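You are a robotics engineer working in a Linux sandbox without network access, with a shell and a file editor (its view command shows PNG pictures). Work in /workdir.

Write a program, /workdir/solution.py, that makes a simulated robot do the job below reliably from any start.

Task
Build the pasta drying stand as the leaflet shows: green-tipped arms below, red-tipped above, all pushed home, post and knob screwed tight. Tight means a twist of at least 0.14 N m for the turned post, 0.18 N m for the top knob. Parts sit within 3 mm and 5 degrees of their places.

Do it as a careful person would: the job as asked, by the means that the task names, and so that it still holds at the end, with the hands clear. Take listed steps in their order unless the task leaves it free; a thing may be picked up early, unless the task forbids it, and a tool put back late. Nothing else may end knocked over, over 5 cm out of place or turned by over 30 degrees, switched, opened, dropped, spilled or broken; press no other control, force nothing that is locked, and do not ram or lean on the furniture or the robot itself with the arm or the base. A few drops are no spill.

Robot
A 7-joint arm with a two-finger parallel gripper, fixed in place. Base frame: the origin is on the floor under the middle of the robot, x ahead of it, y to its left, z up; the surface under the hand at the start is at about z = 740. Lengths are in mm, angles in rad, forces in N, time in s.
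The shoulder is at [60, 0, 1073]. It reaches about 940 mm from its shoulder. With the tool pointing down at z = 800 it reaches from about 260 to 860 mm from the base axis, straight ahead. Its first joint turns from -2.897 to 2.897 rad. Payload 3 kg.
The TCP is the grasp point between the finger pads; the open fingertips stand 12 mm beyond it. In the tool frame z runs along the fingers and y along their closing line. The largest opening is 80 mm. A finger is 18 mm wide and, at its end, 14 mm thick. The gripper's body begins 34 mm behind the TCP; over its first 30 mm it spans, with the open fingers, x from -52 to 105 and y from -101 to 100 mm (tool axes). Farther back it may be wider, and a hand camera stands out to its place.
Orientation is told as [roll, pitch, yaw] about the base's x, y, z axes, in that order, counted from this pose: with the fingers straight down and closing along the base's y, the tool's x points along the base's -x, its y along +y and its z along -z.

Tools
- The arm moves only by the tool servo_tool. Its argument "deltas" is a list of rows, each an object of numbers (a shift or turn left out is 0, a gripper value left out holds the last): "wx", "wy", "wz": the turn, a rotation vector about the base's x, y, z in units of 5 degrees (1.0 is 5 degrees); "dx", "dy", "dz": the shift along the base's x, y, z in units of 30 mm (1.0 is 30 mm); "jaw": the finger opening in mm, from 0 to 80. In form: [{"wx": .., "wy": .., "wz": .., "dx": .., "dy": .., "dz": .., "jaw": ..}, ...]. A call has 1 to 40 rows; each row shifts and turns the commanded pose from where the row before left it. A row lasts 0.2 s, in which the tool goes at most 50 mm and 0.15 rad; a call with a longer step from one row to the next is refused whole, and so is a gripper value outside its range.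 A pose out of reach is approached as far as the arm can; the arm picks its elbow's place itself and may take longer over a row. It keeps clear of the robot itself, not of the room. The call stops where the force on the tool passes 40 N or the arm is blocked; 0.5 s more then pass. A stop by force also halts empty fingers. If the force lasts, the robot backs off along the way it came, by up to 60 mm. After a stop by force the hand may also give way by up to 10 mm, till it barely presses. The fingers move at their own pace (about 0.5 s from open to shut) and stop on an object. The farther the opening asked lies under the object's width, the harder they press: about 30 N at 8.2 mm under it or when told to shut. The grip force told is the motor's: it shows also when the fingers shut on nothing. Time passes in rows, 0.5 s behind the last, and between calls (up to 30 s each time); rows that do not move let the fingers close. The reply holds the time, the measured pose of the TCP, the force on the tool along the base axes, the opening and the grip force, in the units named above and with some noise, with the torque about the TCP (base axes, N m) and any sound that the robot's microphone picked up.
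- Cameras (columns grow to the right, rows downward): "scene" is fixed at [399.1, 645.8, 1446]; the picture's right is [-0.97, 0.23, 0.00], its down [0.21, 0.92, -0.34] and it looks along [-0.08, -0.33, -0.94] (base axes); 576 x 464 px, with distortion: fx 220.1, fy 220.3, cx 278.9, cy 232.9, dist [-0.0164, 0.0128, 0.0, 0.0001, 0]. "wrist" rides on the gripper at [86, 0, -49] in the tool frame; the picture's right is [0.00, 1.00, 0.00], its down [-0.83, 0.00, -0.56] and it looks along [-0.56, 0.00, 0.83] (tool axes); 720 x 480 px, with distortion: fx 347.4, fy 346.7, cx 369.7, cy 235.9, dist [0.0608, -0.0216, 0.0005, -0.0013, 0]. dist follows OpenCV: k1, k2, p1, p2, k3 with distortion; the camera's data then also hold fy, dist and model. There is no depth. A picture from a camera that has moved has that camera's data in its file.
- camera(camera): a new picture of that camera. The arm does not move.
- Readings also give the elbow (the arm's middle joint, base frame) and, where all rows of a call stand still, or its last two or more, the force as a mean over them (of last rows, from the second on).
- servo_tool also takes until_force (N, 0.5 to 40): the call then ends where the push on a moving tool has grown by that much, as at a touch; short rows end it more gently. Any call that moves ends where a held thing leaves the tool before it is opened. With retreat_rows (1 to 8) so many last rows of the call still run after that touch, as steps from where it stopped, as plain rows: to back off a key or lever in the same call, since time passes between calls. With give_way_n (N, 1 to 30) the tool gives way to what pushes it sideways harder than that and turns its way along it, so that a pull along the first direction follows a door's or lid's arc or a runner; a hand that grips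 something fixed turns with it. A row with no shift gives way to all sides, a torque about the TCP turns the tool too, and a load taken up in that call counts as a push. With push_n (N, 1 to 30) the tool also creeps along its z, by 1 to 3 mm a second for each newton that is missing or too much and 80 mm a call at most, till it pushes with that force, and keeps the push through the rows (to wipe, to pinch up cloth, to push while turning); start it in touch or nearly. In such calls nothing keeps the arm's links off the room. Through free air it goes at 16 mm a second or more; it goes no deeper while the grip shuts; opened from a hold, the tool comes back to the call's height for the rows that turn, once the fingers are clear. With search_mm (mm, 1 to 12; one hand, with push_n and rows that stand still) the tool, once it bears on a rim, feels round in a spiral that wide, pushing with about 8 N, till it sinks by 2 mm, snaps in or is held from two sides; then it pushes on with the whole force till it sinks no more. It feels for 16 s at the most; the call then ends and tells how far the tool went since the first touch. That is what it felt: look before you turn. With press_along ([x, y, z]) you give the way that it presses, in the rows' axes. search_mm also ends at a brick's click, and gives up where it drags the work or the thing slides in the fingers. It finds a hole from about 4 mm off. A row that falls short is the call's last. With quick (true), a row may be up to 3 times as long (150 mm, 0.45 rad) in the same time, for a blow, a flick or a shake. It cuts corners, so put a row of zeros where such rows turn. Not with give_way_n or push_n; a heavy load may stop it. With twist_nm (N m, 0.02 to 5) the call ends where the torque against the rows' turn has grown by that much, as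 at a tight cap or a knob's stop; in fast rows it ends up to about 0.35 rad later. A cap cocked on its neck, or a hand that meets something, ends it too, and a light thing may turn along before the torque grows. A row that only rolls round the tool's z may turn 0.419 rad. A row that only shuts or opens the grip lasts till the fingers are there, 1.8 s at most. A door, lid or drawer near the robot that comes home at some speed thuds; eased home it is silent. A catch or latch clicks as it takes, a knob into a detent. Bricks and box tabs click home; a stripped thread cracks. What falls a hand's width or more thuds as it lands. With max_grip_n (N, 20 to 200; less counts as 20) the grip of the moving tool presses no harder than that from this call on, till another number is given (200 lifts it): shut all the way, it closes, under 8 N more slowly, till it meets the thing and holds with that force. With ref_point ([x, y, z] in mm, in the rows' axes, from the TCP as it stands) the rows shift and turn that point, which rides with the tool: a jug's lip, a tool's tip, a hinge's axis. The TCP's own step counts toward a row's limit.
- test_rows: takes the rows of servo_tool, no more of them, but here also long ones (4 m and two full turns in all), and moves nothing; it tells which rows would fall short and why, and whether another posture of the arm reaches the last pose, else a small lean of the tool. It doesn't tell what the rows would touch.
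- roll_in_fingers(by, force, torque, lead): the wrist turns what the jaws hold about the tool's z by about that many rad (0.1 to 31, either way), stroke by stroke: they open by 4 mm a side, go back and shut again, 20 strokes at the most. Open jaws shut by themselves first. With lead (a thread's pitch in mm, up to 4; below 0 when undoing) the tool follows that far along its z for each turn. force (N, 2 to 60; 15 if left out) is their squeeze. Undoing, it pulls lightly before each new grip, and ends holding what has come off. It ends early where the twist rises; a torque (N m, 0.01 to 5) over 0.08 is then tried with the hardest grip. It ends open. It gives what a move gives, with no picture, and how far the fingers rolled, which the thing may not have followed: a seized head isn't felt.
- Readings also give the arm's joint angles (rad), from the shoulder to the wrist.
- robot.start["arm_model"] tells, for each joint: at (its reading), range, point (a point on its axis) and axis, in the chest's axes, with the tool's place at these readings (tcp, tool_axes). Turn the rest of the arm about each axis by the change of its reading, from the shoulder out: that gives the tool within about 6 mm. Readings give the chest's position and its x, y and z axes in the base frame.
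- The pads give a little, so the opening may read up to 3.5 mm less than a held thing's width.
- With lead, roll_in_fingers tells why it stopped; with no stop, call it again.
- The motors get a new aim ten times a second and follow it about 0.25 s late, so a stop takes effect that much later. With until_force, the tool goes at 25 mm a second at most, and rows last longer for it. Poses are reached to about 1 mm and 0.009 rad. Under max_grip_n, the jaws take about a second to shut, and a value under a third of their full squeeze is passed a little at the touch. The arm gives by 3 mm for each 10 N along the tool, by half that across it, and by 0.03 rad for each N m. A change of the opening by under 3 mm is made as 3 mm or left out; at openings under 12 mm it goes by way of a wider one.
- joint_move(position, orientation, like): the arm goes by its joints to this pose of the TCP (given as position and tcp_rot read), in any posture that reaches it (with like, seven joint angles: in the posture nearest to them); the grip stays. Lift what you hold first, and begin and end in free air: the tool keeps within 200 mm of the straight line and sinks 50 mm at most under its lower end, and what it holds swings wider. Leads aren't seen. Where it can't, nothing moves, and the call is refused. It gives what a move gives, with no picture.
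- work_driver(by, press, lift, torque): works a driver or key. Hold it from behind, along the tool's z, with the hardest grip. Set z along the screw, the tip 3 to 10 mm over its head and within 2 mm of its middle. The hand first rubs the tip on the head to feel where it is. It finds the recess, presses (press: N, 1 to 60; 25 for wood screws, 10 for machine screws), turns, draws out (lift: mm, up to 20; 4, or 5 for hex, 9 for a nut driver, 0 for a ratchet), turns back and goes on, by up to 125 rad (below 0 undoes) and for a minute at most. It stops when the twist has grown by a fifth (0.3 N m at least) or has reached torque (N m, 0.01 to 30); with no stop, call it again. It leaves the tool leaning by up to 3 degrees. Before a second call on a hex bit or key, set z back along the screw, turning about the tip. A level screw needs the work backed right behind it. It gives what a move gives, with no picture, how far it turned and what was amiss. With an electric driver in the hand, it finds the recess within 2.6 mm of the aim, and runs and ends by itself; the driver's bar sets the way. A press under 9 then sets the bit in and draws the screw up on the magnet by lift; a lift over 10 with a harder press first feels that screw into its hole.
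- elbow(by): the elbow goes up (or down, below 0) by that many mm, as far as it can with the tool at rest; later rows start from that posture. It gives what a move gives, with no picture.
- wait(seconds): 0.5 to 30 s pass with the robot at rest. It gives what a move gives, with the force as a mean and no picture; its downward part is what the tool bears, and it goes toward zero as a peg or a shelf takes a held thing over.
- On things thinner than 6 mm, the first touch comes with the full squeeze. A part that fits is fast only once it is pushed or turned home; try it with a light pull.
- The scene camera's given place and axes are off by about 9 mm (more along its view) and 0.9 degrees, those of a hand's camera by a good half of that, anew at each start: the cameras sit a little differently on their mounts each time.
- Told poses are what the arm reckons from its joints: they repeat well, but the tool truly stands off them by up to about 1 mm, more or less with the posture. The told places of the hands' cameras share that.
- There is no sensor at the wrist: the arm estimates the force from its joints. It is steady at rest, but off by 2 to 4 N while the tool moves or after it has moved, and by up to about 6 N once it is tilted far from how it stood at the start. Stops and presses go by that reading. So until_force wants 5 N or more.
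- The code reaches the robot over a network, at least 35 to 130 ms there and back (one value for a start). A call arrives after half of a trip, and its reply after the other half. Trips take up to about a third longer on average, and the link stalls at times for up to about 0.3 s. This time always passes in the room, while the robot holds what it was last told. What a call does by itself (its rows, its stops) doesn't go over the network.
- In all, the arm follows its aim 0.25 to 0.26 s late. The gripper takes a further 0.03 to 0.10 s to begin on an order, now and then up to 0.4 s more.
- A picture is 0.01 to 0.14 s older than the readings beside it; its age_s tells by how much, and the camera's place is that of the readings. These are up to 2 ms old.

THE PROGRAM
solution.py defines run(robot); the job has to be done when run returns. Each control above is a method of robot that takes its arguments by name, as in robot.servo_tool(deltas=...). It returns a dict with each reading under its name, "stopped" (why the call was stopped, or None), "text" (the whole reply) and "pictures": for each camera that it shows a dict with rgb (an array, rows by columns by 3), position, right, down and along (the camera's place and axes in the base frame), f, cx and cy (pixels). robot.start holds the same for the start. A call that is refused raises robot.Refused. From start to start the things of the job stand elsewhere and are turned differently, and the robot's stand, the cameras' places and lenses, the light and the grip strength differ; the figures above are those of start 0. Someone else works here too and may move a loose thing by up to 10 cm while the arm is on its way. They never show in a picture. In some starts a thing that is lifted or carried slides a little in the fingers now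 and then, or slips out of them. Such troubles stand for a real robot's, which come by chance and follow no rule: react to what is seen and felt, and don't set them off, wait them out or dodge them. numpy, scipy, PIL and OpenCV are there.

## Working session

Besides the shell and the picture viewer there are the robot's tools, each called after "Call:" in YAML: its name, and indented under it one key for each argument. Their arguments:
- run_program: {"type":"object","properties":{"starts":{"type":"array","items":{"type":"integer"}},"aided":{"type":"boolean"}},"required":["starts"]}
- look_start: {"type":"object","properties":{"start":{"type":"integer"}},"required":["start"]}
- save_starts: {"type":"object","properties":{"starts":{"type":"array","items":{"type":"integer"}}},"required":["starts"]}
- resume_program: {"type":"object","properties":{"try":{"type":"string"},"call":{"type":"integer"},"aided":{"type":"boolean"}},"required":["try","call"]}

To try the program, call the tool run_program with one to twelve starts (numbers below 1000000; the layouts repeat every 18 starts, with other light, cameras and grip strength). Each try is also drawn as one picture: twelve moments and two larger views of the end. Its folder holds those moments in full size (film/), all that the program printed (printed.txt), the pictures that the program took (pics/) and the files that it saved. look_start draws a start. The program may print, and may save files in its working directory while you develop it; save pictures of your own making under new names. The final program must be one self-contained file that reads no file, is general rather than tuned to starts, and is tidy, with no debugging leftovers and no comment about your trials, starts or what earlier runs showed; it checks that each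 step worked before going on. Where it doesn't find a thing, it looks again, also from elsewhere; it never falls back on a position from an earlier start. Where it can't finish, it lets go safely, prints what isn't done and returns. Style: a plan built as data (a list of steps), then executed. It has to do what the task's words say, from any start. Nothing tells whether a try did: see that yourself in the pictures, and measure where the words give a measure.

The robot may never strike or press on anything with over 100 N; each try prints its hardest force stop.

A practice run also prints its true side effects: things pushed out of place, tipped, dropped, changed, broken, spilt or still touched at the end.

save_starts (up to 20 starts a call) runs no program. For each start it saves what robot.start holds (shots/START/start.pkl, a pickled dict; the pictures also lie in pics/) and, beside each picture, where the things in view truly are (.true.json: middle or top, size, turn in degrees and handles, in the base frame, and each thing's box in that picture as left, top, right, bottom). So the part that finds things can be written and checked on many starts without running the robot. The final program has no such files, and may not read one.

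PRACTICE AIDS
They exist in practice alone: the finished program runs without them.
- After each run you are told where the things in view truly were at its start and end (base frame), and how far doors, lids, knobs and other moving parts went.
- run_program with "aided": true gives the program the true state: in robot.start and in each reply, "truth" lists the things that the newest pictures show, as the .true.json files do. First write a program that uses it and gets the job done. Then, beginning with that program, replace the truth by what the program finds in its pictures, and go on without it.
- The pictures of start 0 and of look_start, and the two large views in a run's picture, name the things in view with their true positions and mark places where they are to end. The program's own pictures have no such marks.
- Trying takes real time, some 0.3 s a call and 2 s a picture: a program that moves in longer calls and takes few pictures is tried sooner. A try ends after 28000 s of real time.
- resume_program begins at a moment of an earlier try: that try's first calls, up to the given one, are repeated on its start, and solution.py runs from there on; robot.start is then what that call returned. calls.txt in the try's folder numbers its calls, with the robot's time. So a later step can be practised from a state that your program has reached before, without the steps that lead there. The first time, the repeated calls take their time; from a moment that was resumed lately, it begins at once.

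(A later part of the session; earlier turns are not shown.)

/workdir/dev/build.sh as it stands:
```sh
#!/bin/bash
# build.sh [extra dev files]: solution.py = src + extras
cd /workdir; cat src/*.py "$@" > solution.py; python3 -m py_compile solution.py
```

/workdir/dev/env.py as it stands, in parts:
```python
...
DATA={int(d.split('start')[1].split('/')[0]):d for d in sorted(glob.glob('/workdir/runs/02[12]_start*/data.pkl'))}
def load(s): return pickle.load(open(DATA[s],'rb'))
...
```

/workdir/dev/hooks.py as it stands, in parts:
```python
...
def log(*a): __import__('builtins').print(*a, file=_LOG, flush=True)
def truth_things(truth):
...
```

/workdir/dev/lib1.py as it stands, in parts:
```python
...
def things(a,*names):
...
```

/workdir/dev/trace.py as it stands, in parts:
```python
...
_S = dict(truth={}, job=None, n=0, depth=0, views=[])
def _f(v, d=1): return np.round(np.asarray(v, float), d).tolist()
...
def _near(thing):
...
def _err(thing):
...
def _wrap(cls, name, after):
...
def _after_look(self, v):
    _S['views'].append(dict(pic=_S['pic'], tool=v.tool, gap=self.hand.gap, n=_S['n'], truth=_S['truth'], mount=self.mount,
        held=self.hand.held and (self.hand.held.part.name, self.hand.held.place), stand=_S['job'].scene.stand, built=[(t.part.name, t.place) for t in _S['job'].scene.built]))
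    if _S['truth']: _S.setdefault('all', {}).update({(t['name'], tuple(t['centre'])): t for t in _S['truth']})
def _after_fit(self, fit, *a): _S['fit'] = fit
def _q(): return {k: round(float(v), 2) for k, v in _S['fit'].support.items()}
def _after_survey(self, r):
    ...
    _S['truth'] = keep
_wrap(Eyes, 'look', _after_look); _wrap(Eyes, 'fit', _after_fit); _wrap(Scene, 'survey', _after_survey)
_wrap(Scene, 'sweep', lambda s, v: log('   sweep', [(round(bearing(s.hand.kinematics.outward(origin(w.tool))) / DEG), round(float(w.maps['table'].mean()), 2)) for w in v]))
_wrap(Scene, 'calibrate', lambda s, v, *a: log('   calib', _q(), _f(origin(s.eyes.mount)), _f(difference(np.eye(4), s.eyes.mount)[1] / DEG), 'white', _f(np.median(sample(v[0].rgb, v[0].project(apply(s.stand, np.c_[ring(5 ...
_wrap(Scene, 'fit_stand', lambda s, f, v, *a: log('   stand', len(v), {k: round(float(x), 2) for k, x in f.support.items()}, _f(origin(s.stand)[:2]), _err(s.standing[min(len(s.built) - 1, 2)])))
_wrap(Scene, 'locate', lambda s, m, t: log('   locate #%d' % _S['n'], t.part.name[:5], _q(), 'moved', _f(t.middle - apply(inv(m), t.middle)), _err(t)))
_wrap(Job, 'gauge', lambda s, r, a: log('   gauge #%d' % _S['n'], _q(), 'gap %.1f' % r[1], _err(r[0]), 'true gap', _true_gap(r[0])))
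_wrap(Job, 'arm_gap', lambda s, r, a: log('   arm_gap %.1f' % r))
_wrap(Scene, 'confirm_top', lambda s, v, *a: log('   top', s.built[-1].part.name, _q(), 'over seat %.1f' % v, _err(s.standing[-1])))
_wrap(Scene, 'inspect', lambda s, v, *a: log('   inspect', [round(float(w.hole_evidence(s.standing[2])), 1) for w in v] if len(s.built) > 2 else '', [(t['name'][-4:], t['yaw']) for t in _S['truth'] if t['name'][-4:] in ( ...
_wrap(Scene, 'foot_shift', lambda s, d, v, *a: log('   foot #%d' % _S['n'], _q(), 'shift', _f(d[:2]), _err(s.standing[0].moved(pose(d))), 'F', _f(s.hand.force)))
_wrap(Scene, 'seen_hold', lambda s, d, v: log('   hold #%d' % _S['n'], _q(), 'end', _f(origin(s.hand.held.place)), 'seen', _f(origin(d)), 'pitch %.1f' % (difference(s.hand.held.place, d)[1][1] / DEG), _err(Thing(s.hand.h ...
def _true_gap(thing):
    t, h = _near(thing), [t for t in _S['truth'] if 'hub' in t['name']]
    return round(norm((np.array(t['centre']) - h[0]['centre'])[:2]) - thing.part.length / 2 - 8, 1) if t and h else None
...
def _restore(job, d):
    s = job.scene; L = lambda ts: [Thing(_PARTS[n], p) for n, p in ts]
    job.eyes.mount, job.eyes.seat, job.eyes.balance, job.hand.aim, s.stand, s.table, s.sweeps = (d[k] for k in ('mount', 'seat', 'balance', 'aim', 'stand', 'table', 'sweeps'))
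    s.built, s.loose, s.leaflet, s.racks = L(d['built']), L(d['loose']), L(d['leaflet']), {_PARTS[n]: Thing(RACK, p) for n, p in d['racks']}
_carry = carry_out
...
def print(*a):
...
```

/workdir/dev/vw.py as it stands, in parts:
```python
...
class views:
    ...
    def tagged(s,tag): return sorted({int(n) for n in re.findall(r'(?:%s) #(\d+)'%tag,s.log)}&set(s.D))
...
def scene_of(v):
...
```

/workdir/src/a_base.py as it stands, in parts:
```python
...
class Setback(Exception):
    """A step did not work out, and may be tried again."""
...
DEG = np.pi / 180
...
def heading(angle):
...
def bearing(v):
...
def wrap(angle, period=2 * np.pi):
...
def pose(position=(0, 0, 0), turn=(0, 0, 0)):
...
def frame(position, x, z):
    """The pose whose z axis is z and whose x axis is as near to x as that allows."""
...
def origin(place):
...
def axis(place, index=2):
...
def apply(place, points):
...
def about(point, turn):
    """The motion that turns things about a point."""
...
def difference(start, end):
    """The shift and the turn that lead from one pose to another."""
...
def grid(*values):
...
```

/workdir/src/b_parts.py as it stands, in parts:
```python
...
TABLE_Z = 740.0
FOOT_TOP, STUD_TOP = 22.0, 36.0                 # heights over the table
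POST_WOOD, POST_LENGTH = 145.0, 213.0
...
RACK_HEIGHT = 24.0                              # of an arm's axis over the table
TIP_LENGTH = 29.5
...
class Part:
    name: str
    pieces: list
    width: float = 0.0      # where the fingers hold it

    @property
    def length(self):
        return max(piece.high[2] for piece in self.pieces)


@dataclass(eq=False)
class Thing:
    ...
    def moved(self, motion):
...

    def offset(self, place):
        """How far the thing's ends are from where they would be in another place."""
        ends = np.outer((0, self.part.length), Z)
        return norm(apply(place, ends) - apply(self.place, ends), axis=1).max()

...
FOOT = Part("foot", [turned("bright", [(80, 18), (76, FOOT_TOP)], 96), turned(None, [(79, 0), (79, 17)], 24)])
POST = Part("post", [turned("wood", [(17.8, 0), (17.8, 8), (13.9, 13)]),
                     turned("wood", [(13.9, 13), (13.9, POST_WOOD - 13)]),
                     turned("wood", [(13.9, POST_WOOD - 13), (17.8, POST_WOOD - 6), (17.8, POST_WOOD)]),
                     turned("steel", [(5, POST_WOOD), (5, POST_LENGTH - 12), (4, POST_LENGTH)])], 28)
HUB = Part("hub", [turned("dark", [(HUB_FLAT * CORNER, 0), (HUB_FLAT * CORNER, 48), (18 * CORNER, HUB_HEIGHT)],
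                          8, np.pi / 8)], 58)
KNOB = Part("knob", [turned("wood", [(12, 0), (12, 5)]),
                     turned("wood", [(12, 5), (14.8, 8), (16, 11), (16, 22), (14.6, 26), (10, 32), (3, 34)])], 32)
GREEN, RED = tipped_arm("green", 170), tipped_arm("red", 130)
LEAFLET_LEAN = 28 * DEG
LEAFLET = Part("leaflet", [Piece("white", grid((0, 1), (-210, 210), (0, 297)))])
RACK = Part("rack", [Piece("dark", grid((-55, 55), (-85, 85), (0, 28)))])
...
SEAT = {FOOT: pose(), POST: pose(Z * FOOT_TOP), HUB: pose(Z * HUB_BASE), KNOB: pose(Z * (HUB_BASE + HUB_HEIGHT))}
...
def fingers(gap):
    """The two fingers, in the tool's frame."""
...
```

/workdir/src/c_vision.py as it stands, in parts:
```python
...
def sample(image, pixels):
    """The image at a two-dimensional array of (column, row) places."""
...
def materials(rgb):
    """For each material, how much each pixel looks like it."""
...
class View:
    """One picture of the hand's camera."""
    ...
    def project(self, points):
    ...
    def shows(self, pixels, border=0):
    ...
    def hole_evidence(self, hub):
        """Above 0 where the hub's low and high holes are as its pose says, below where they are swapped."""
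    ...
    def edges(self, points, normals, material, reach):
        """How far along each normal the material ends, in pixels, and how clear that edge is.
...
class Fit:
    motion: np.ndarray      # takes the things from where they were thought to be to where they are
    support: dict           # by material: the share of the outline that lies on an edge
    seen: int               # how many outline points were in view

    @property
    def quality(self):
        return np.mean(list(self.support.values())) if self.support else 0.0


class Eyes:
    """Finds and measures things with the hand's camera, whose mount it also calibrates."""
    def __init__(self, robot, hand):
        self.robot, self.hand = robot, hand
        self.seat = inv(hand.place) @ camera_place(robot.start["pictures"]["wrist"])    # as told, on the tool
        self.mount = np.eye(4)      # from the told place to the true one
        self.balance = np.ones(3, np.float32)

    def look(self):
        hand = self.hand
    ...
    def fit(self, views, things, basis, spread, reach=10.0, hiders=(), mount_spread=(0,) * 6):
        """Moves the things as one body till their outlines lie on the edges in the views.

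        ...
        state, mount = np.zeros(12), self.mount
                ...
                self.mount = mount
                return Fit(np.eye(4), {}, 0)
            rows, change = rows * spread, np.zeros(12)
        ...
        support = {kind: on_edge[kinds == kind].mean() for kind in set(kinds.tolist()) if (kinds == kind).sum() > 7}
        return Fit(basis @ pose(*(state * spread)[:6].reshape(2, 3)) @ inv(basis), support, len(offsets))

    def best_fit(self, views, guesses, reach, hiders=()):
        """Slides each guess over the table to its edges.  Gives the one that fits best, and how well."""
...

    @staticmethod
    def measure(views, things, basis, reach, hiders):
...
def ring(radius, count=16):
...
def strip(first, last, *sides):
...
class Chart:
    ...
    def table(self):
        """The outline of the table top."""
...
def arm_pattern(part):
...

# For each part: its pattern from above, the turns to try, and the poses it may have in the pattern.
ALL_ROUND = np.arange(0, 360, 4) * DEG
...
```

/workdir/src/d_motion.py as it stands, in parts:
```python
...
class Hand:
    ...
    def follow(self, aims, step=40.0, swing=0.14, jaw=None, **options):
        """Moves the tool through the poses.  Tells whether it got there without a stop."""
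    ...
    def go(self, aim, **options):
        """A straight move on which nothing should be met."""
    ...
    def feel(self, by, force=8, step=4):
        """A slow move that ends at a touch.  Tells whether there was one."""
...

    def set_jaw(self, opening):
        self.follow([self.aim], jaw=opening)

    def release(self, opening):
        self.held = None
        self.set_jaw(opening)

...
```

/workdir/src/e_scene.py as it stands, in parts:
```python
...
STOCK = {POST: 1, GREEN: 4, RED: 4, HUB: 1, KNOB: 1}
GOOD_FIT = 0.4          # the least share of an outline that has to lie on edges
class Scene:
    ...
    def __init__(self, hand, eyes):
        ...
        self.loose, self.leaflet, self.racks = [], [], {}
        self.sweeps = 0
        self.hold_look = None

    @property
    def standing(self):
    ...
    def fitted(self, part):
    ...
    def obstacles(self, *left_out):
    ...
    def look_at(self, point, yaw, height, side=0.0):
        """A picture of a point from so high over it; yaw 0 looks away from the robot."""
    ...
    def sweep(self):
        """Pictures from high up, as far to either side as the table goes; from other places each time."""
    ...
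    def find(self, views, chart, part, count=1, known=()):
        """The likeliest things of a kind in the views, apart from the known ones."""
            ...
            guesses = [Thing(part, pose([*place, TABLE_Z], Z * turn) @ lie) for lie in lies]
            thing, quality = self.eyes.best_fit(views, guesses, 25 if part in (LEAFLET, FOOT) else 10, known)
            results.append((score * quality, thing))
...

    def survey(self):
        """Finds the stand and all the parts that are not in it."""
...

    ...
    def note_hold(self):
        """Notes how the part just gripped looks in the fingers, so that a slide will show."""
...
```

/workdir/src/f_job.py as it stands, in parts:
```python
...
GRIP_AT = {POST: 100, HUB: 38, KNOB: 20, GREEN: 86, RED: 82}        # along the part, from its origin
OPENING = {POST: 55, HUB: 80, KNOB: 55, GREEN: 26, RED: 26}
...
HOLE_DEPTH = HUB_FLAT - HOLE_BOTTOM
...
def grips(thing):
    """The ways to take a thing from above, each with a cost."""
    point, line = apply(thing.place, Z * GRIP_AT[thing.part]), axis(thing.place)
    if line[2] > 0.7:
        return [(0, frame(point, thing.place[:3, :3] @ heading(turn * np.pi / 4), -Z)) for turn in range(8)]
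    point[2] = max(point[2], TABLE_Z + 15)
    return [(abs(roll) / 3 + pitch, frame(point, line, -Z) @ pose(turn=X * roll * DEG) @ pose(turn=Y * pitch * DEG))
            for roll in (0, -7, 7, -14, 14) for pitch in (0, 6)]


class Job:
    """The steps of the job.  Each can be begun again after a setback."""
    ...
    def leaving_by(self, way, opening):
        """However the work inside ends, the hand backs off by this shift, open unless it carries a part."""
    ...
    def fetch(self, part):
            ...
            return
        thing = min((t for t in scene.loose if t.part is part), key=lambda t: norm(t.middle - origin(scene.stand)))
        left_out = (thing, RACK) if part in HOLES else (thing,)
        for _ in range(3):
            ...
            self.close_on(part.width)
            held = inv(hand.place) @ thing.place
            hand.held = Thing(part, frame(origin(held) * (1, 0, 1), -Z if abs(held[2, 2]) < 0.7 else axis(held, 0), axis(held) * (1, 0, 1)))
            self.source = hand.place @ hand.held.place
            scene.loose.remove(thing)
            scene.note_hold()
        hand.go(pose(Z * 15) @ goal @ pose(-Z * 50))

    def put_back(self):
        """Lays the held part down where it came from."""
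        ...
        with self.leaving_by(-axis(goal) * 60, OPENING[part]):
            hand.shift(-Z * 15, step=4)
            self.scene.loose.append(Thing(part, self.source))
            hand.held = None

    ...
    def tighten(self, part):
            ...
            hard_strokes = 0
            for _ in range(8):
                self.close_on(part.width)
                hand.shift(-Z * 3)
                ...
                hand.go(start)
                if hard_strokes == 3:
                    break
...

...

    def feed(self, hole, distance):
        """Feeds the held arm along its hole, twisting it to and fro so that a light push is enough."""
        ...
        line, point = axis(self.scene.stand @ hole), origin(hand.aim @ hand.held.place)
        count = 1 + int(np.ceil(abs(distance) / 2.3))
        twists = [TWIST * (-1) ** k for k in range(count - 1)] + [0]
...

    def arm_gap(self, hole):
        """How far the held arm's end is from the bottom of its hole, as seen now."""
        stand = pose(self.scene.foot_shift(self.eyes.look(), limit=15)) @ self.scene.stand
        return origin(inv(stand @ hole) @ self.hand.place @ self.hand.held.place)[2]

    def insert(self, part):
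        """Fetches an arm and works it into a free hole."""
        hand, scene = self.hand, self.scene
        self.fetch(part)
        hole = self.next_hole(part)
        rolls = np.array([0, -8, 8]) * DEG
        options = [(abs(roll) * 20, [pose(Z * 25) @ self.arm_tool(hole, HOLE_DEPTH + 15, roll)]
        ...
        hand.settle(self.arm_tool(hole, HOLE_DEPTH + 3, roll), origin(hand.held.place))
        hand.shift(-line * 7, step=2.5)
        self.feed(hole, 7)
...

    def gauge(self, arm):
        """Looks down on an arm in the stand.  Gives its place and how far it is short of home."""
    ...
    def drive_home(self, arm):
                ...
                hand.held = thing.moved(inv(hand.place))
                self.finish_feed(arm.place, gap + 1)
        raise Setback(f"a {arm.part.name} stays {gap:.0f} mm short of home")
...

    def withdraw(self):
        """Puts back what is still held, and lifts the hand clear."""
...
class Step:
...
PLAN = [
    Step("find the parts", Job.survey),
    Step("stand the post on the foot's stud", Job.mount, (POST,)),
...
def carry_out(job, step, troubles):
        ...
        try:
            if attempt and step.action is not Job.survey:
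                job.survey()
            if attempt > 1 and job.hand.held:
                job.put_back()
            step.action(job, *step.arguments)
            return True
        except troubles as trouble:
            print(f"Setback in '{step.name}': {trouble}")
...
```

```bash
cd /workdir && cat > dev/x.py <<'E'
exec(open('/workdir/dev/vw.py').read())
for s in DATA:
    shots,truth=load(s); T=truth_things(truth); eyes=Eyes.__new__(Eyes); eyes.balance=np.ones(3,np.float32); eyes.mount=np.eye(4)
    V=[View(h['pic'],eyes,h['tool'],[Thing(fingers(h['gap']),h['tool'])]) for h in shots]
    foot=[t for t in T if t.part is FOOT][0]; fv=[v for v,h in zip(V,shots) if 'foot' in h['tag']]
    for r in (25,6): f=eyes.fit(V[:3]+fv,[foot],foot.place,(20,20,0,0,0,0),r,mount_spread=(6,6,6,.8,.8,.8)); foot=foot.moved(f.motion)
    def col(vs,P):
        out=[]
        for v in vs:
            px=v.project(P); ok=v.shows(px,3)
            if ok.any(): out.append(sample(v.rgb,px[ok][None])[0])
        return np.median(np.vstack(out),axis=0)
    w=col(fv,apply(foot.place,np.c_[ring(50,40),np.full(40,22)])); bal=w.mean()/w
    def hs(c):
        r,g,b=np.log(c+8); return '%.2f/%3.0f'%(np.hypot(r-g,g-b),np.degrees(np.arctan2(g-b,r-g)))
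    line='%2d q%.2f w%s'%(s,f.quality,w.astype(int))
    for p,tag,P in ((POST,'post',np.outer(np.linspace(30,120,20),Z)),(HUB,'hub',np.c_[ring(24),np.full(16,52)]),(KNOB,'knob',np.c_[ring(6),np.full(16,30)])):
        t=[t for t in T if t.part is p][0]; c=col([v for v,h in zip(V,shots) if tag in h['tag']],apply(t.place,P)); line+=' | %s %s -> %s'%(tag,hs(c),hs(c*bal))
    c=col(fv,apply(foot.place,np.c_[ring(110,40),np.zeros(40)])); line+=' | table %s -> %s'%(hs(c),hs(c*bal))
    print(line)
E
timeout 500 python3 dev/x.py
```

```text
 0 q0.96 w[181 179 179] | post 0.68/ 61 -> 0.67/ 61 | hub 0.49/ 18 -> 0.48/ 18 | knob 0.64/ 60 -> 0.63/ 61 | table 0.24/-146 -> 0.25/-147
15 q0.95 w[233 234 231] | post 0.33/ 60 -> 0.32/ 58 | hub 0.38/ 47 -> 0.37/ 45 | knob 0.42/ 61 -> 0.41/ 60 | table 0.21/-148 -> 0.22/-145
16 q0.89 w[189 186 184] | post 0.60/ 58 -> 0.58/ 59 | hub 0.49/ 39 -> 0.47/ 39 | knob 0.62/ 58 -> 0.61/ 59 | table 0.23/-144 -> 0.25/-145
17 q0.95 w[182 179 172] | post 0.42/ 56 -> 0.38/ 55 | hub 0.55/ 44 -> 0.52/ 42 | knob 0.55/ 59 -> 0.51/ 59 | table 0.23/-152 -> 0.26/-146
 2 q0.93 w[238 240 246] | post 0.30/ 52 -> 0.32/ 54 | hub 0.30/ 26 -> 0.32/ 30 | knob 0.42/ 56 -> 0.44/ 57 | table 0.29/-142 -> 0.27/-146
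 6 q0.96 w[204 198 199] | post 0.61/ 54 -> 0.59/ 57 | hub 0.48/ 32 -> 0.46/ 34 | knob 0.54/ 55 -> 0.53/ 58 | table 0.23/-139 -> 0.25/-144
 7 q0.99 w[190 185 182] | post 0.39/ 55 -> 0.37/ 57 | hub 0.34/ 32 -> 0.31/ 32 | knob 0.54/ 55 -> 0.51/ 57 | table 0.20/-143 -> 0.23/-144
 8 q0.98 w[187 189 188] | post 0.71/ 63 -> 0.71/ 62 | hub 0.35/ 43 -> 0.35/ 42 | knob 0.60/ 62 -> 0.60/ 61 | table 0.27/-149 -> 0.26/-147
```

```bash
cd /workdir && python3 - <<'E'
def edit(p, *pairs):
    s=open(p).read()
    for a,b in pairs:
        assert s.count(a)==1,(p,a[:60],s.count(a))
        s=s.replace(a,b)
    open(p,'w').write(s)
def cut(p,start,end,new):
    s=open(p).read(); i=s.index(start); j=s.index(end,i) if end else len(s); open(p,'w').write(s[:i]+new+s[j:])

edit('src/b_parts.py',('''    def offset(self, place):''','''    @property
    def lying(self):
        return abs(axis(self.place)[2]) < 0.7

    def offset(self, place):'''))

edit('src/c_vision.py',
('''    support: dict           # by material: the share of the outline that lies on an edge
    seen: int               # how many outline points were in view
''','''    support: dict           # by material: the share of the outline that lies on an edge
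'''),
('return Fit(np.eye(4), {}, 0)','return Fit(np.eye(4), {})'),
(' @ inv(basis), support, len(offsets))',' @ inv(basis), support)'))
cut('src/c_vision.py','    def best_fit(','    @staticmethod','''    def best_fit(self, views, things, starts, basis, spread, reach, hiders=()):
        """The best of the fits that begin with each of the starts, which are motions of the things."""
        fits = [self.fit(views, [thing.moved(start) for thing in things], basis, spread, reach, hiders)
                for start in starts]
        return max((Fit(fit.motion @ start, fit.support) for fit, start in zip(fits, starts)),
                   key=lambda fit: fit.quality)

    def slide(self, views, guesses, reach, hiders=(), lean=0):
        """Slides each guess over the table to its edges.  Gives the one that fits best, and how well.

        With a lean (degrees) it may also rise and tilt, as where it rests on something else."""
        results = []
        for guess in guesses:
            spin = 0 if guess.part in (FOOT, KNOB) and not guess.lying else 10
            fit = self.fit(views, [guess], pose(guess.middle), (reach, reach, lean, lean, lean, spin), reach, hiders)
            results.append((guess.moved(fit.motion), fit.quality))
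        return max(results, key=lambda result: result[1])

''')
cut('src/c_vision.py','# For each part: its pattern','',"""def on_side(part, height, way=X):
    return frame(Z * height - way * part.length / 2, Z, way)


# For each part: its pattern from above, the turns to try, and the poses it may have in the pattern.
ALL_ROUND = np.arange(0, 360, 4) * DEG
LOOKS = {
    LEAFLET: ([("white", True, strip(0, 10, *range(-195, 196, 30))), ("table", True, strip(-35, -22, *range(-195, 196, 30))),
               ("white", False, strip(-5, 10, -245, -230)), ("white", False, strip(-5, 10, 230, 245))],
              ALL_ROUND, [pose(-X * 10, Y * LEAFLET_LEAN)]),
    FOOT: ([("white", True, np.vstack([ring(30), ring(66)])), ("white", False, ring(94))], [0], [pose()]),
    POST: ([("wood", True, strip(-60, 60, -9, 0, 9)), ("wood", False, strip(-60, 60, -28, 28)),
            ("wood", False, grid((-92, 92), (-10, 10)))],
           ALL_ROUND, [frame(Z * 18 - way * POST_WOOD / 2, Z, way) for way in (X, -X)]),
    HUB: ([("dark", True, np.vstack([ring(12), ring(22)])), ("dark", False, ring(50)), ("wood", False, ring(22))],
          [0], [pose(turn=Z * turn * DEG) for turn in (0, 15, 30)]),
    KNOB: ([("wood", True, np.vstack([ring(4), ring(10)])), ("wood", False, ring(26))], [0], [pose()]),
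    **{part: (arm_pattern(part), ALL_ROUND,
              [frame((TIP_LENGTH / 2 - part.length, 0, height), Z, X) for height in (RACK_HEIGHT, 6)])
       for part in (GREEN, RED)}}


def resting_poses(thing):
    \"\"\"The ways in which a thing may have come to rest where it is.\"\"\"
    part, spot = thing.part, pose([*thing.middle[:2], TABLE_Z])
    if part in (HUB, KNOB):
        lies = LOOKS[part][2] + [on_side(part, part.width / 2, heading(a)) for a in np.arange(0, 360, 20) * DEG]
    else:
        way = heading(bearing(axis(thing.place)))
        lies = [on_side(part, height, way) for height in ((18,) if part is POST else (RACK_HEIGHT, 6))]
    return [Thing(part, spot @ lie) for lie in lies]

""")

edit('src/d_motion.py',('''    def set_jaw(self, opening):
        self.follow([self.aim], jaw=opening)
''','''    def set_jaw(self, opening):
        """A force stop also halts the fingers, so they are then told again."""
        for _ in range(3):
            if self.follow([self.aim], jaw=opening):
                break
'''))

edit('src/e_scene.py',('''        self.sweeps = 0
        self.hold_look = None
''','''        self.sweeps = 0
'''),
('thing, quality = self.eyes.best_fit(views, guesses, 25','thing, quality = self.eyes.slide(views, guesses, 25'))
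cut('src/e_scene.py','    def survey(self):','','''    def missing(self, part):
        """How many parts of a kind are neither in the stand nor known to lie on the table."""
        return STOCK[part] - sum(thing.part is part for thing in self.built + self.loose)

    def survey(self):
        """Finds the stand and, if the hand is empty and does not block the view, the loose parts."""
        views = self.sweep()
        if not self.leaflet:
            chart = self.chart(views)
            self.table = chart.table()
            self.leaflet = self.find(views, chart, LEAFLET)
        feet = self.find(views, self.chart(views, self.leaflet), FOOT)
        if not feet or not self.leaflet:
            raise Setback("the foot or the leaflet is not to be seen")
        self.stand = pose(origin(feet[0].place) - origin(self.stand)) @ self.stand
        if self.eyes.calibrated:
            self.inspect(reach=20)
        else:
            views = self.calibrate(views)
            self.leaflet = [self.eyes.slide(views, self.leaflet, 20)[0]]
        if not self.hand.held:
            self.find_loose(views)

    def find_loose(self, views):
        chart, before, self.loose = self.chart(views, self.leaflet + self.standing), self.loose, []
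        for part in STOCK:
            found = self.find(views, chart, part, self.missing(part), self.obstacles(RACK)) if self.missing(part) else []
            self.loose += found
            if len(found) == 4 and part not in self.racks:
                middle = np.mean([thing.middle for thing in found], axis=0) * (1, 1, 0) + Z * TABLE_Z
                self.racks[part] = Thing(RACK, frame(middle, axis(found[0].place), Z))
        if self.sweeps > 1:
            for thing in self.loose:
                if all(thing.offset(old.place) > 8 for old in before):
                    self.examine(thing)

    def examine(self, thing):
        """Looks from three sides at a thing that has been moved or dropped, to tell how it lies."""
        views = [self.look_at(thing.middle, yaw, 300 if thing.part.length > 100 else 220) for yaw in (-70, 0, 70)]
        hiders = self.obstacles(thing, RACK, LEAFLET)
        flat, flat_quality = self.eyes.slide(views, resting_poses(thing), 15, hiders)
        leaning, leaning_quality = self.eyes.slide(views, resting_poses(flat)[:2] + [flat], 15, hiders, lean=8)
        thing.place = (leaning if leaning_quality > flat_quality + 0.08 else flat).place

    def calibrate(self, far_views):
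        """Works out the camera's place on its mount, and its colour cast, from the foot seen from all round."""
        eyes, centre = self.eyes, apply(self.stand, Z * FOOT_TOP)
        near_views = [self.look_at(centre, *where) for where in
                      ((-100, 130), (-90, 270, 110), (0, 270, -110), (10, 130), (130, 270), (140, 130))]
        views = far_views + near_views
        for reach in (25, 6):
            fit = eyes.fit(views, self.standing, self.stand, (20, 20, 0, 0, 0, 0), reach, mount_spread=(6, 6, 6, 0.8, 0.8, 0.8))
            self.stand = fit.motion @ self.stand
        if fit.quality < 0.7:
            eyes.mount = np.eye(4)
            raise Setback("the camera could not be calibrated on the foot")
        spots = apply(self.stand, [np.c_[ring(50), np.full(16, FOOT_TOP)]])
        white = np.median(np.hstack([sample(view.rgb, view.project(spots)) for view in near_views]), axis=1)[0]
        eyes.balance, eyes.calibrated = (white.mean() / white).astype(np.float32), True
        for view in views:
            view.maps = materials(view.rgb * eyes.balance)
        return views

    def stand_motion(self, views, things, reach, spin=0):
        """How the stand has slid and turned, going by these parts of it."""
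        hiders = self.standing[len(things):]
        turns = (0, -15, 15) if spin and reach > 10 else (0,)
        fit = self.eyes.best_fit(views, things, [about(origin(self.stand), Z * turn * DEG) for turn in turns],
                                 self.stand, (reach, reach, 0, 0, 0, spin), reach, hiders)
        if fit.support.get("bright", 0) < 0.85:     # the rim's three edges are easily mixed up
            toward = heading(bearing(origin(views[0].camera) - origin(self.stand)))
            fit = self.eyes.best_fit(views, things, [pose(toward * nudge) @ fit.motion for nudge in (0, -5, 5)],
                                     self.stand, (3, 3, 0, 0, 0, spin), 1.5, hiders)
        if fit.support.get("bright", 0) < GOOD_FIT:
            raise Setback("the foot is not where it was")
        return fit.motion

    def fit_stand(self, views, reach):
        """Corrects the stand's place, and its turn once the hub is on it."""
        self.stand = self.stand_motion(views, self.standing, reach, 8 if self.fitted(HUB) else 0) @ self.stand

    def foot_shift(self, view, limit=6):
        """How far the foot is from where it is thought to be."""
        shift = origin(self.stand_motion([view], self.standing[:1], 10))
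        if norm(shift) > limit:
            raise Setback("the foot is not where it was")
        return shift

    def inspect(self, reach=15):
        """Measures the stand from three sides, looking past what is held."""
        side = 110 if self.hand.held else 0
        views = [self.look_at(apply(self.stand, Z * FOOT_TOP), yaw, 310, side) for yaw in (-80, 0, 80)]
        self.fit_stand(views, reach)
        if self.fitted(HUB) and not self.fitted(GREEN):
            if sum(view.hole_evidence(self.fitted(HUB)[0].moved(self.stand)) for view in views) < 0:
                self.stand = self.stand @ pose(turn=Z * np.pi / 4)
        return views

    def confirm_top(self):
        """Makes sure that the last part put on the stand is there.  Gives how far it is over its seat."""
        views = self.inspect()
        *others, top = self.standing
        fit = self.eyes.fit(views, [top], top.place, (1, 1, 4, 1, 1, 0), 6, others)
        if fit.quality < GOOD_FIT:
            self.built.pop()
            raise Setback(f"the {top.part.name} is not on the stand")
        return origin(inv(self.stand @ SEAT[top.part]) @ fit.motion @ top.place)[2]

    def seen_hold(self, view, least=0.6):
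        """Where the camera sees the held part, in the tool's frame."""
        held, spread = self.hand.held.moved(view.tool), (6, 0.7, 3, 0, 4, 0.5)
        fit = self.eyes.fit([view], [held], view.tool, spread, 10)
        if fit.quality < 0.75:
            slides = [pose((x, 0, z), Y * pitch * DEG) for x, z, pitch in grid((0, -10, 10), (0, 6), (0, -12, 12))]
            starts = [view.tool @ slide @ inv(view.tool) for slide in slides]
            wider = self.eyes.best_fit([view], [held], starts, view.tool, spread, 6)
            fit = wider if wider.quality > fit.quality + 0.15 else fit
        if fit.quality < least:
            raise Setback(f"the {held.part.name} does not sit in the fingers as it should")
        return inv(view.tool) @ fit.motion @ held.place

    def check_hold(self, view):
        """Follows a slide of the held part, where it is more than the picture's own error."""
        held, seen = self.hand.held, self.seen_hold(view)
        if held.offset(seen) > 2.5:
            held.place = seen

    def locate(self, thing):
        """Measures a loose thing from close by.  Gives the motion from where it was thought to be."""
        view = self.eyes.look()
        upright_hub = thing.part is HUB and not thing.lying
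        guesses = [thing.moved(about(thing.middle, Z * turn * DEG)) for turn in ((0, -15, 15) if upright_hub else (0,))]
        seen, quality = self.eyes.slide([view], guesses, 10, self.obstacles(thing, RACK, LEAFLET))
        if quality < GOOD_FIT:
            raise Setback(f"the {thing.part.name} is not where it was")
        motion, thing.place = seen.place @ inv(thing.place), seen.place
        return motion

''')
edit('src/c_vision.py',('''        self.balance = np.ones(3, np.float32)
''','''        self.balance = np.ones(3, np.float32)
        self.calibrated = False
'''))

edit('src/f_job.py',
('''    point, line = apply(thing.place, Z * GRIP_AT[thing.part]), axis(thing.place)
    if line[2] > 0.7:
''','''    point, line = apply(thing.place, Z * GRIP_AT[thing.part]), axis(thing.place)
    if not thing.lying:
'''),
('''    return [(abs(roll) / 3 + pitch, frame(point, line, -Z) @ pose(turn=X * roll * DEG) @ pose(turn=Y * pitch * DEG))
            for roll in (0, -7, 7, -14, 14) for pitch in (0, 6)]''',
'''    square = frame(point, line, np.cross(line, np.cross(line, Z)))
    return [(abs(roll) / 3 + abs(pitch), square @ pose(turn=X * roll * DEG) @ pose(turn=Y * pitch * DEG))
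            for roll in (0, -7, 7, -14, 14) for pitch in (0, 6, -6, 15, -15)]'''),
('''        thing = min((t for t in scene.loose if t.part is part), key=lambda t: norm(t.middle - origin(scene.stand)))
''','''        things = [thing for thing in scene.loose if thing.part is part]
        if not things:
            raise Setback(f"no {part.name} is to be seen")
        thing = min(things, key=lambda thing: norm(thing.middle - origin(scene.stand)))
'''),
('''            held = inv(hand.place) @ thing.place
            hand.held = Thing(part, frame(origin(held) * (1, 0, 1), -Z if abs(held[2, 2]) < 0.7 else axis(held, 0), axis(held) * (1, 0, 1)))
            self.source = hand.place @ hand.held.place
            scene.loose.remove(thing)
            scene.note_hold()
''','''            self.take(thing)
'''),
('''    def put_back(self):''','''    def take(self, thing):
        """Notes the thing as held, centred by the fingers.  A long one may lie farther along than it did."""
        hand = self.hand
        held = inv(hand.place) @ thing.place
        across = -Z if thing.lying else axis(held, 0)
        hand.held = Thing(thing.part, frame(origin(held) * (1, 0, 1), across, axis(held) * (1, 0, 1)))
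        try:
            if thing.part.length > 100 and abs(origin(self.scene.seen_hold(self.eyes.look(), GOOD_FIT) - held)[0]) > 4:
                raise Setback(f"the {thing.part.name} is not where it was")
        except Setback:
            hand.held = None
            raise
        self.source = hand.place @ hand.held.place
        self.scene.loose.remove(thing)

    def put_back(self):'''),
('''            hand.shift(-Z * 15, step=4)
''','''            hand.feel(-Z * 15)
'''),
('if hard_strokes == 3:','if hard_strokes == 4:'),
('for _ in range(8):\n                self.close_on','for _ in range(10):\n                self.close_on'),
('''    def feed(self, hole, distance):''','''    def feed(self, hole, distance, pace=2.3):'''),
('abs(distance) / 2.3','abs(distance) / pace'),
)
cut('src/f_job.py','    def arm_gap(','    def insert(','''    def arm_gap(self, hole):
        """How far the held arm's end is from the bottom of its hole, which it must have entered."""
        hand, scene, view = self.hand, self.scene, self.eyes.look()
        scene.check_hold(view)
        stand = pose(scene.foot_shift(view, limit=15)) @ scene.stand
        *aside, gap = origin(inv(stand @ hole) @ hand.place @ hand.held.place)
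        if gap > HOLE_DEPTH - 5 or norm(aside) > 5:
            raise Setback("the arm missed its hole")
        return gap

''')
cut('src/f_job.py','        hand.shift(-line * 7, step=2.5)','    def gauge(','''        outside = pose(line * 12) @ hand.aim
        try:
            hand.shift(-line * 7, step=2.5)
            self.feed(hole, 7)
            gap = self.arm_gap(hole)
        except Setback:
            self.feed(hole, -12)
            hand.go(outside)
            raise
        scene.built.append(Thing(part, hole))
        self.finish_feed(hole, gap + 2, 2.3)

    def finish_feed(self, hole, distance, pace):
        hand = self.hand
        with self.leaving_by(-axis(hand.place) * 60, OPENING[hand.held.part]):
            try:
                self.feed(hole, distance, pace)
            finally:
                hand.held = None

''')
edit('src/f_job.py',
('self.finish_feed(arm.place, gap + 1)','self.finish_feed(arm.place, gap + 3, 1.0)'),
('''    def withdraw(self):''','''    def find_parts(self):
        self.survey()
        for part in STOCK:
            if self.scene.missing(part):
                raise Setback(f"a {part.name} is not to be seen")

    def withdraw(self):'''),
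('Step("find the parts", Job.survey)','Step("find the parts", Job.find_parts)'),
('''            if attempt and step.action is not Job.survey:
                job.survey()
            if attempt > 1 and job.hand.held:
                job.put_back()
''','''            if attempt > 1 and job.hand.held:
                job.put_back()
            if attempt and step.action is not Job.find_parts:
                job.survey()
'''))

edit('dev/trace.py',
("mount=self.mount,\n","mount=self.mount, balance=self.balance,\n"),
("_wrap(Eyes, 'fit', _after_fit);","_wrap(Eyes, 'fit', _after_fit); _wrap(Eyes, 'best_fit', _after_fit);"),
("lambda s, f, v, *a: log('   stand', len(v), {k: round(float(x), 2) for k, x in f.support.items()},","lambda s, f, v, *a: log('   stand', len(v), _q(),"),
("'white', _f(np.median(sample(v[0].rgb, v[0].project(apply(s.stand, np.c_[ring(50, 40), np.full(40, 22)]))[None])[0], axis=0), 0)))","'bal', _f(s.eyes.balance, 2)))"),
("lambda s, d, v: log('   hold","lambda s, d, v, *a: log('   hold"),
("'gap', s.hand.gap))","'gap', s.hand.gap, s.hand.reply['finger_force']))\n_wrap(Scene, 'examine', lambda s, r, t: log('   examine #%d' % _S['n'], t.part.name[:5], _q(), _f(t.middle), _err(t)))"),
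("    s.built, s.loose,","    job.eyes.calibrated = True; s.built, s.loose,"),
("def _q(): return {k: round","def _q(): return {k[:2]: round"),
("_wrap(Job, 'gauge', lambda s, r, a: log('   gauge #%d' % _S['n'], _q(), 'gap %.1f' % r[1], _err(r[0]), 'true gap', _true_gap(r[0])))",
 "_wrap(Job, 'gauge', lambda s, r, a: log('   gauge #%d' % _S['n'], _q(), 'gap %.1f' % r[1], _err(r[0]), 'true gap', _true_gap(r[0]), 'z', (_near(r[0]) or {'centre': [0] * 3})['centre'][2], _twists()))"),
("[(t['name'][-4:], t['yaw']) for t in _S['truth'] if t['name'][-4:] in ('foot', 'post', ' hub', 'knob')]","_twists()"),
("def _true_gap(","""def _twists():
    y = {t['name'][-4:]: t['yaw'] for t in _S['truth']}
    return 'foot %s post-foot %.0f knob-post %.0f hub %s' % (y.get('foot'), wrap(y.get('post', 0) - y.get('foot', 0), 360), wrap(y.get('knob', 0) - y.get('post', 0), 360), y.get(' hub'))
def _true_gap("""))
E
dev/build.sh dev/hooks.py dev/trace.py && timeout 300 python3 dev/t_foot.py 027_start3 027_start7 027_start2
cat > dev/t_stand.py <<'E'
exec(open('/workdir/dev/vw.py').read())
for run in sys.argv[1:]:
    V=views(run); out=[]
    for n in V.tagged('gauge'):
        v=V[n]; sc=scene_of(v); hub=[t for t in v.d['truth'] if 'hub' in t['name']][0]
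        try: sc.fit_stand([v],10)
        except Setback: out.append('%d fail'%n); continue
        out.append('%d %.1f %.1f'%(n,norm(origin(sc.stand)[:2]-hub['centre'][:2]),wrap(bearing(axis(sc.stand,0))/DEG-hub['yaw'],90)))
    print(run,' | '.join(out))
E
timeout 300 python3 dev/t_stand.py 027_start3 027_start7
```

```text
174 median q 0.96 p5 q 0.746 median e 1.0
[]
027_start3 292 1.0 0.7 | 324 0.5 0.2 | 355 1.2 0.9 | 391 1.2 -1.2 | 426 0.1 0.2 | 460 2.1 0.4 | 473 1.7 0.3 | 498 1.1 0.6 | 516 fail | 548 5.1 -0.4 | 551 4.8 0.5 | 554 2.6 -0.2 | 557 1.9 0.3 | 560 0.8 0.2 | 564 0.7 0.1 | 567 2.5 0.1 | 570 fail | 573 5.0 -0.4
027_start7 291 0.6 -0.9 | 318 1.4 -0.2 | 344 0.3 -0.5 | 378 2.3 -0.3
```

```bash
cd /workdir && cat > dev/ed.py <<'E'
def edit(p, *pairs):
    s=open(p).read()
    for a,b in pairs:
        assert s.count(a)==1,(p,a[:60],s.count(a))
        s=s.replace(a,b)
    open(p,'w').write(s)
def cut(p,start,end,new):
    s=open(p).read(); i=s.index(start); j=s.index(end,i) if end else len(s); open(p,'w').write(s[:i]+new+s[j:])
E
python3 - <<'E'
exec(open('dev/ed.py').read())
cut('src/e_scene.py','    def fit_stand(','    def foot_shift(','''    def fit_stand(self, views, reach):
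        """Corrects the stand's place, and its turn by the hub or, more exactly, by the arms."""
        core = len(SEAT)
        self.stand = self.stand_motion(views, self.standing[:core], reach, 8 if self.fitted(HUB) else 0) @ self.stand
        if self.standing[core:]:
            fit = self.eyes.fit(views, self.standing[core:], self.stand, (0, 0, 3, 0, 0, 4), 12, self.standing[:core])
            if fit.quality > GOOD_FIT:
                self.stand = self.stand @ pose(turn=Z * bearing(axis(fit.motion, 0)))

''')
E
timeout 300 python3 dev/t_stand.py 027_start3 027_start7
cat > dev/t_hold.py <<'E'
exec(open('/workdir/dev/vw.py').read())
import types
for run in sys.argv[1:]:
    V=views(run); out=[]
    for n in V.tagged('hold|seen_hold|foot'):
        v=V[n]
        if not v.held: continue
        sc=scene_of(v); sc.hand=types.SimpleNamespace(held=v.held)
        q=[0]; fit=v.eyes.fit
        def spy(*a,**k):
            f=fit(*a,**k); q[0]=max(q[0],f.quality); return f
        v.eyes.fit=spy
        seen=sc.seen_hold(v,0); d=origin(seen)-origin(v.held.place)
        out.append('%d%s %s q%.2f off%.1f'%(n,'c' if origin(v.tool)[2]<800 else '',v.held.part.name[:3],q[0],v.held.offset(seen))+(' %s p%.0f'%(np.round(d).astype(int),difference(v.held.place,seen)[1][1]/DEG) if v.held.offset(seen)>2.5 else ''))
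    print(run,' | '.join(out))
E
timeout 300 python3 dev/t_hold.py 027_start3 027_start7 027_start8
```

```text
027_start3 292 1.1 0.7 | 324 0.6 0.2 | 355 1.0 1.0 | 391 1.5 -1.2 | 426 1.7 -0.1 | 460 1.1 0.7 | 473 1.0 0.5 | 498 1.6 0.6 | 516 0.9 0.4 | 548 1.4 -0.4 | 551 1.5 0.5 | 554 1.2 -0.4 | 557 1.6 0.3 | 560 2.0 0.2 | 564 1.8 -0.4 | 567 1.3 0.5 | 570 1.4 -0.0 | 573 1.5 -0.3
027_start7 291 0.5 -1.0 | 318 1.4 -0.1 | 344 0.5 -0.5 | 378 1.3 -0.1
027_start3 58c pos q0.81 off1.5 | 65 pos q0.91 off1.6 | 141c hub q1.00 off1.0 | 147 hub q0.92 off1.1 | 173c kno q0.32 off1.8 | 190 kno q0.80 off1.7 | 273c gre q0.96 off2.3 | 280 gre q0.91 off1.3 | 285 gre q0.91 off1.5 | 305c gre q0.92 off1.0 | 312 gre q0.91 off2.1 | 317 gre q0.92 off2.9 [ 0 -1 -3] p-2 | 332c gre q0.94 off1.3 | 339 gre q0.93 off0.9 | 348 gre q0.94 off1.5 | 367c gre q0.87 off3.3 [ 0 -1 -3] p-1 | 375 gre q0.90 off1.7 | 384 gre q0.92 off1.9 | 403c red q0.86 off2.2 | 410 red q0.77 off1.2 | 419 red q0.77 off1.6 | 439c red q0.93 off2.6 [2 0 2] p1 | 446 red q0.89 off1.7 | 454 red q0.88 off1.7 | 480c red q0.85 off2.0 | 487 red q0.76 off1.2 | 491 red q0.68 off1.1 | 529c red q0.87 off1.9 | 537 red q0.74 off1.1 | 541 red q0.71 off1.1
027_start7 31c pos q0.83 off7.6 [ 1  1 -7] p-4 | 38 pos q0.89 off6.2 [ 0 -1  6] p3 | 120c hub q0.95 off1.1 | 126 hub q0.90 off1.0 | 149c kno q0.24 off0.8 | 166 kno q0.91 off1.4 | 268c gre q0.94 off1.7 | 276 gre q0.95 off0.5 | 284 gre q0.94 off1.5 | 300c gre q0.94 off1.2 | 307 gre q0.95 off1.1 | 311 gre q0.95 off1.2 | 326c gre q0.95 off1.0 | 333 gre q0.94 off0.7 | 337 gre q0.95 off0.7 | 356c gre q0.84 off2.7 [ 0  0 -3] p-1 | 363 gre q0.92 off1.3 | 371 gre q0.98 off18.0 [  9   0 -13] p-10
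027_start8 34c pos q0.18 off13.2 [ 7  0 11] p5
```

```bash
cd /workdir && dev/build.sh dev/hooks.py dev/trace.py && git init -q 2>/dev/null; mkdir -p bak && cp -r src bak/src_028
```

```text
(no output)
```

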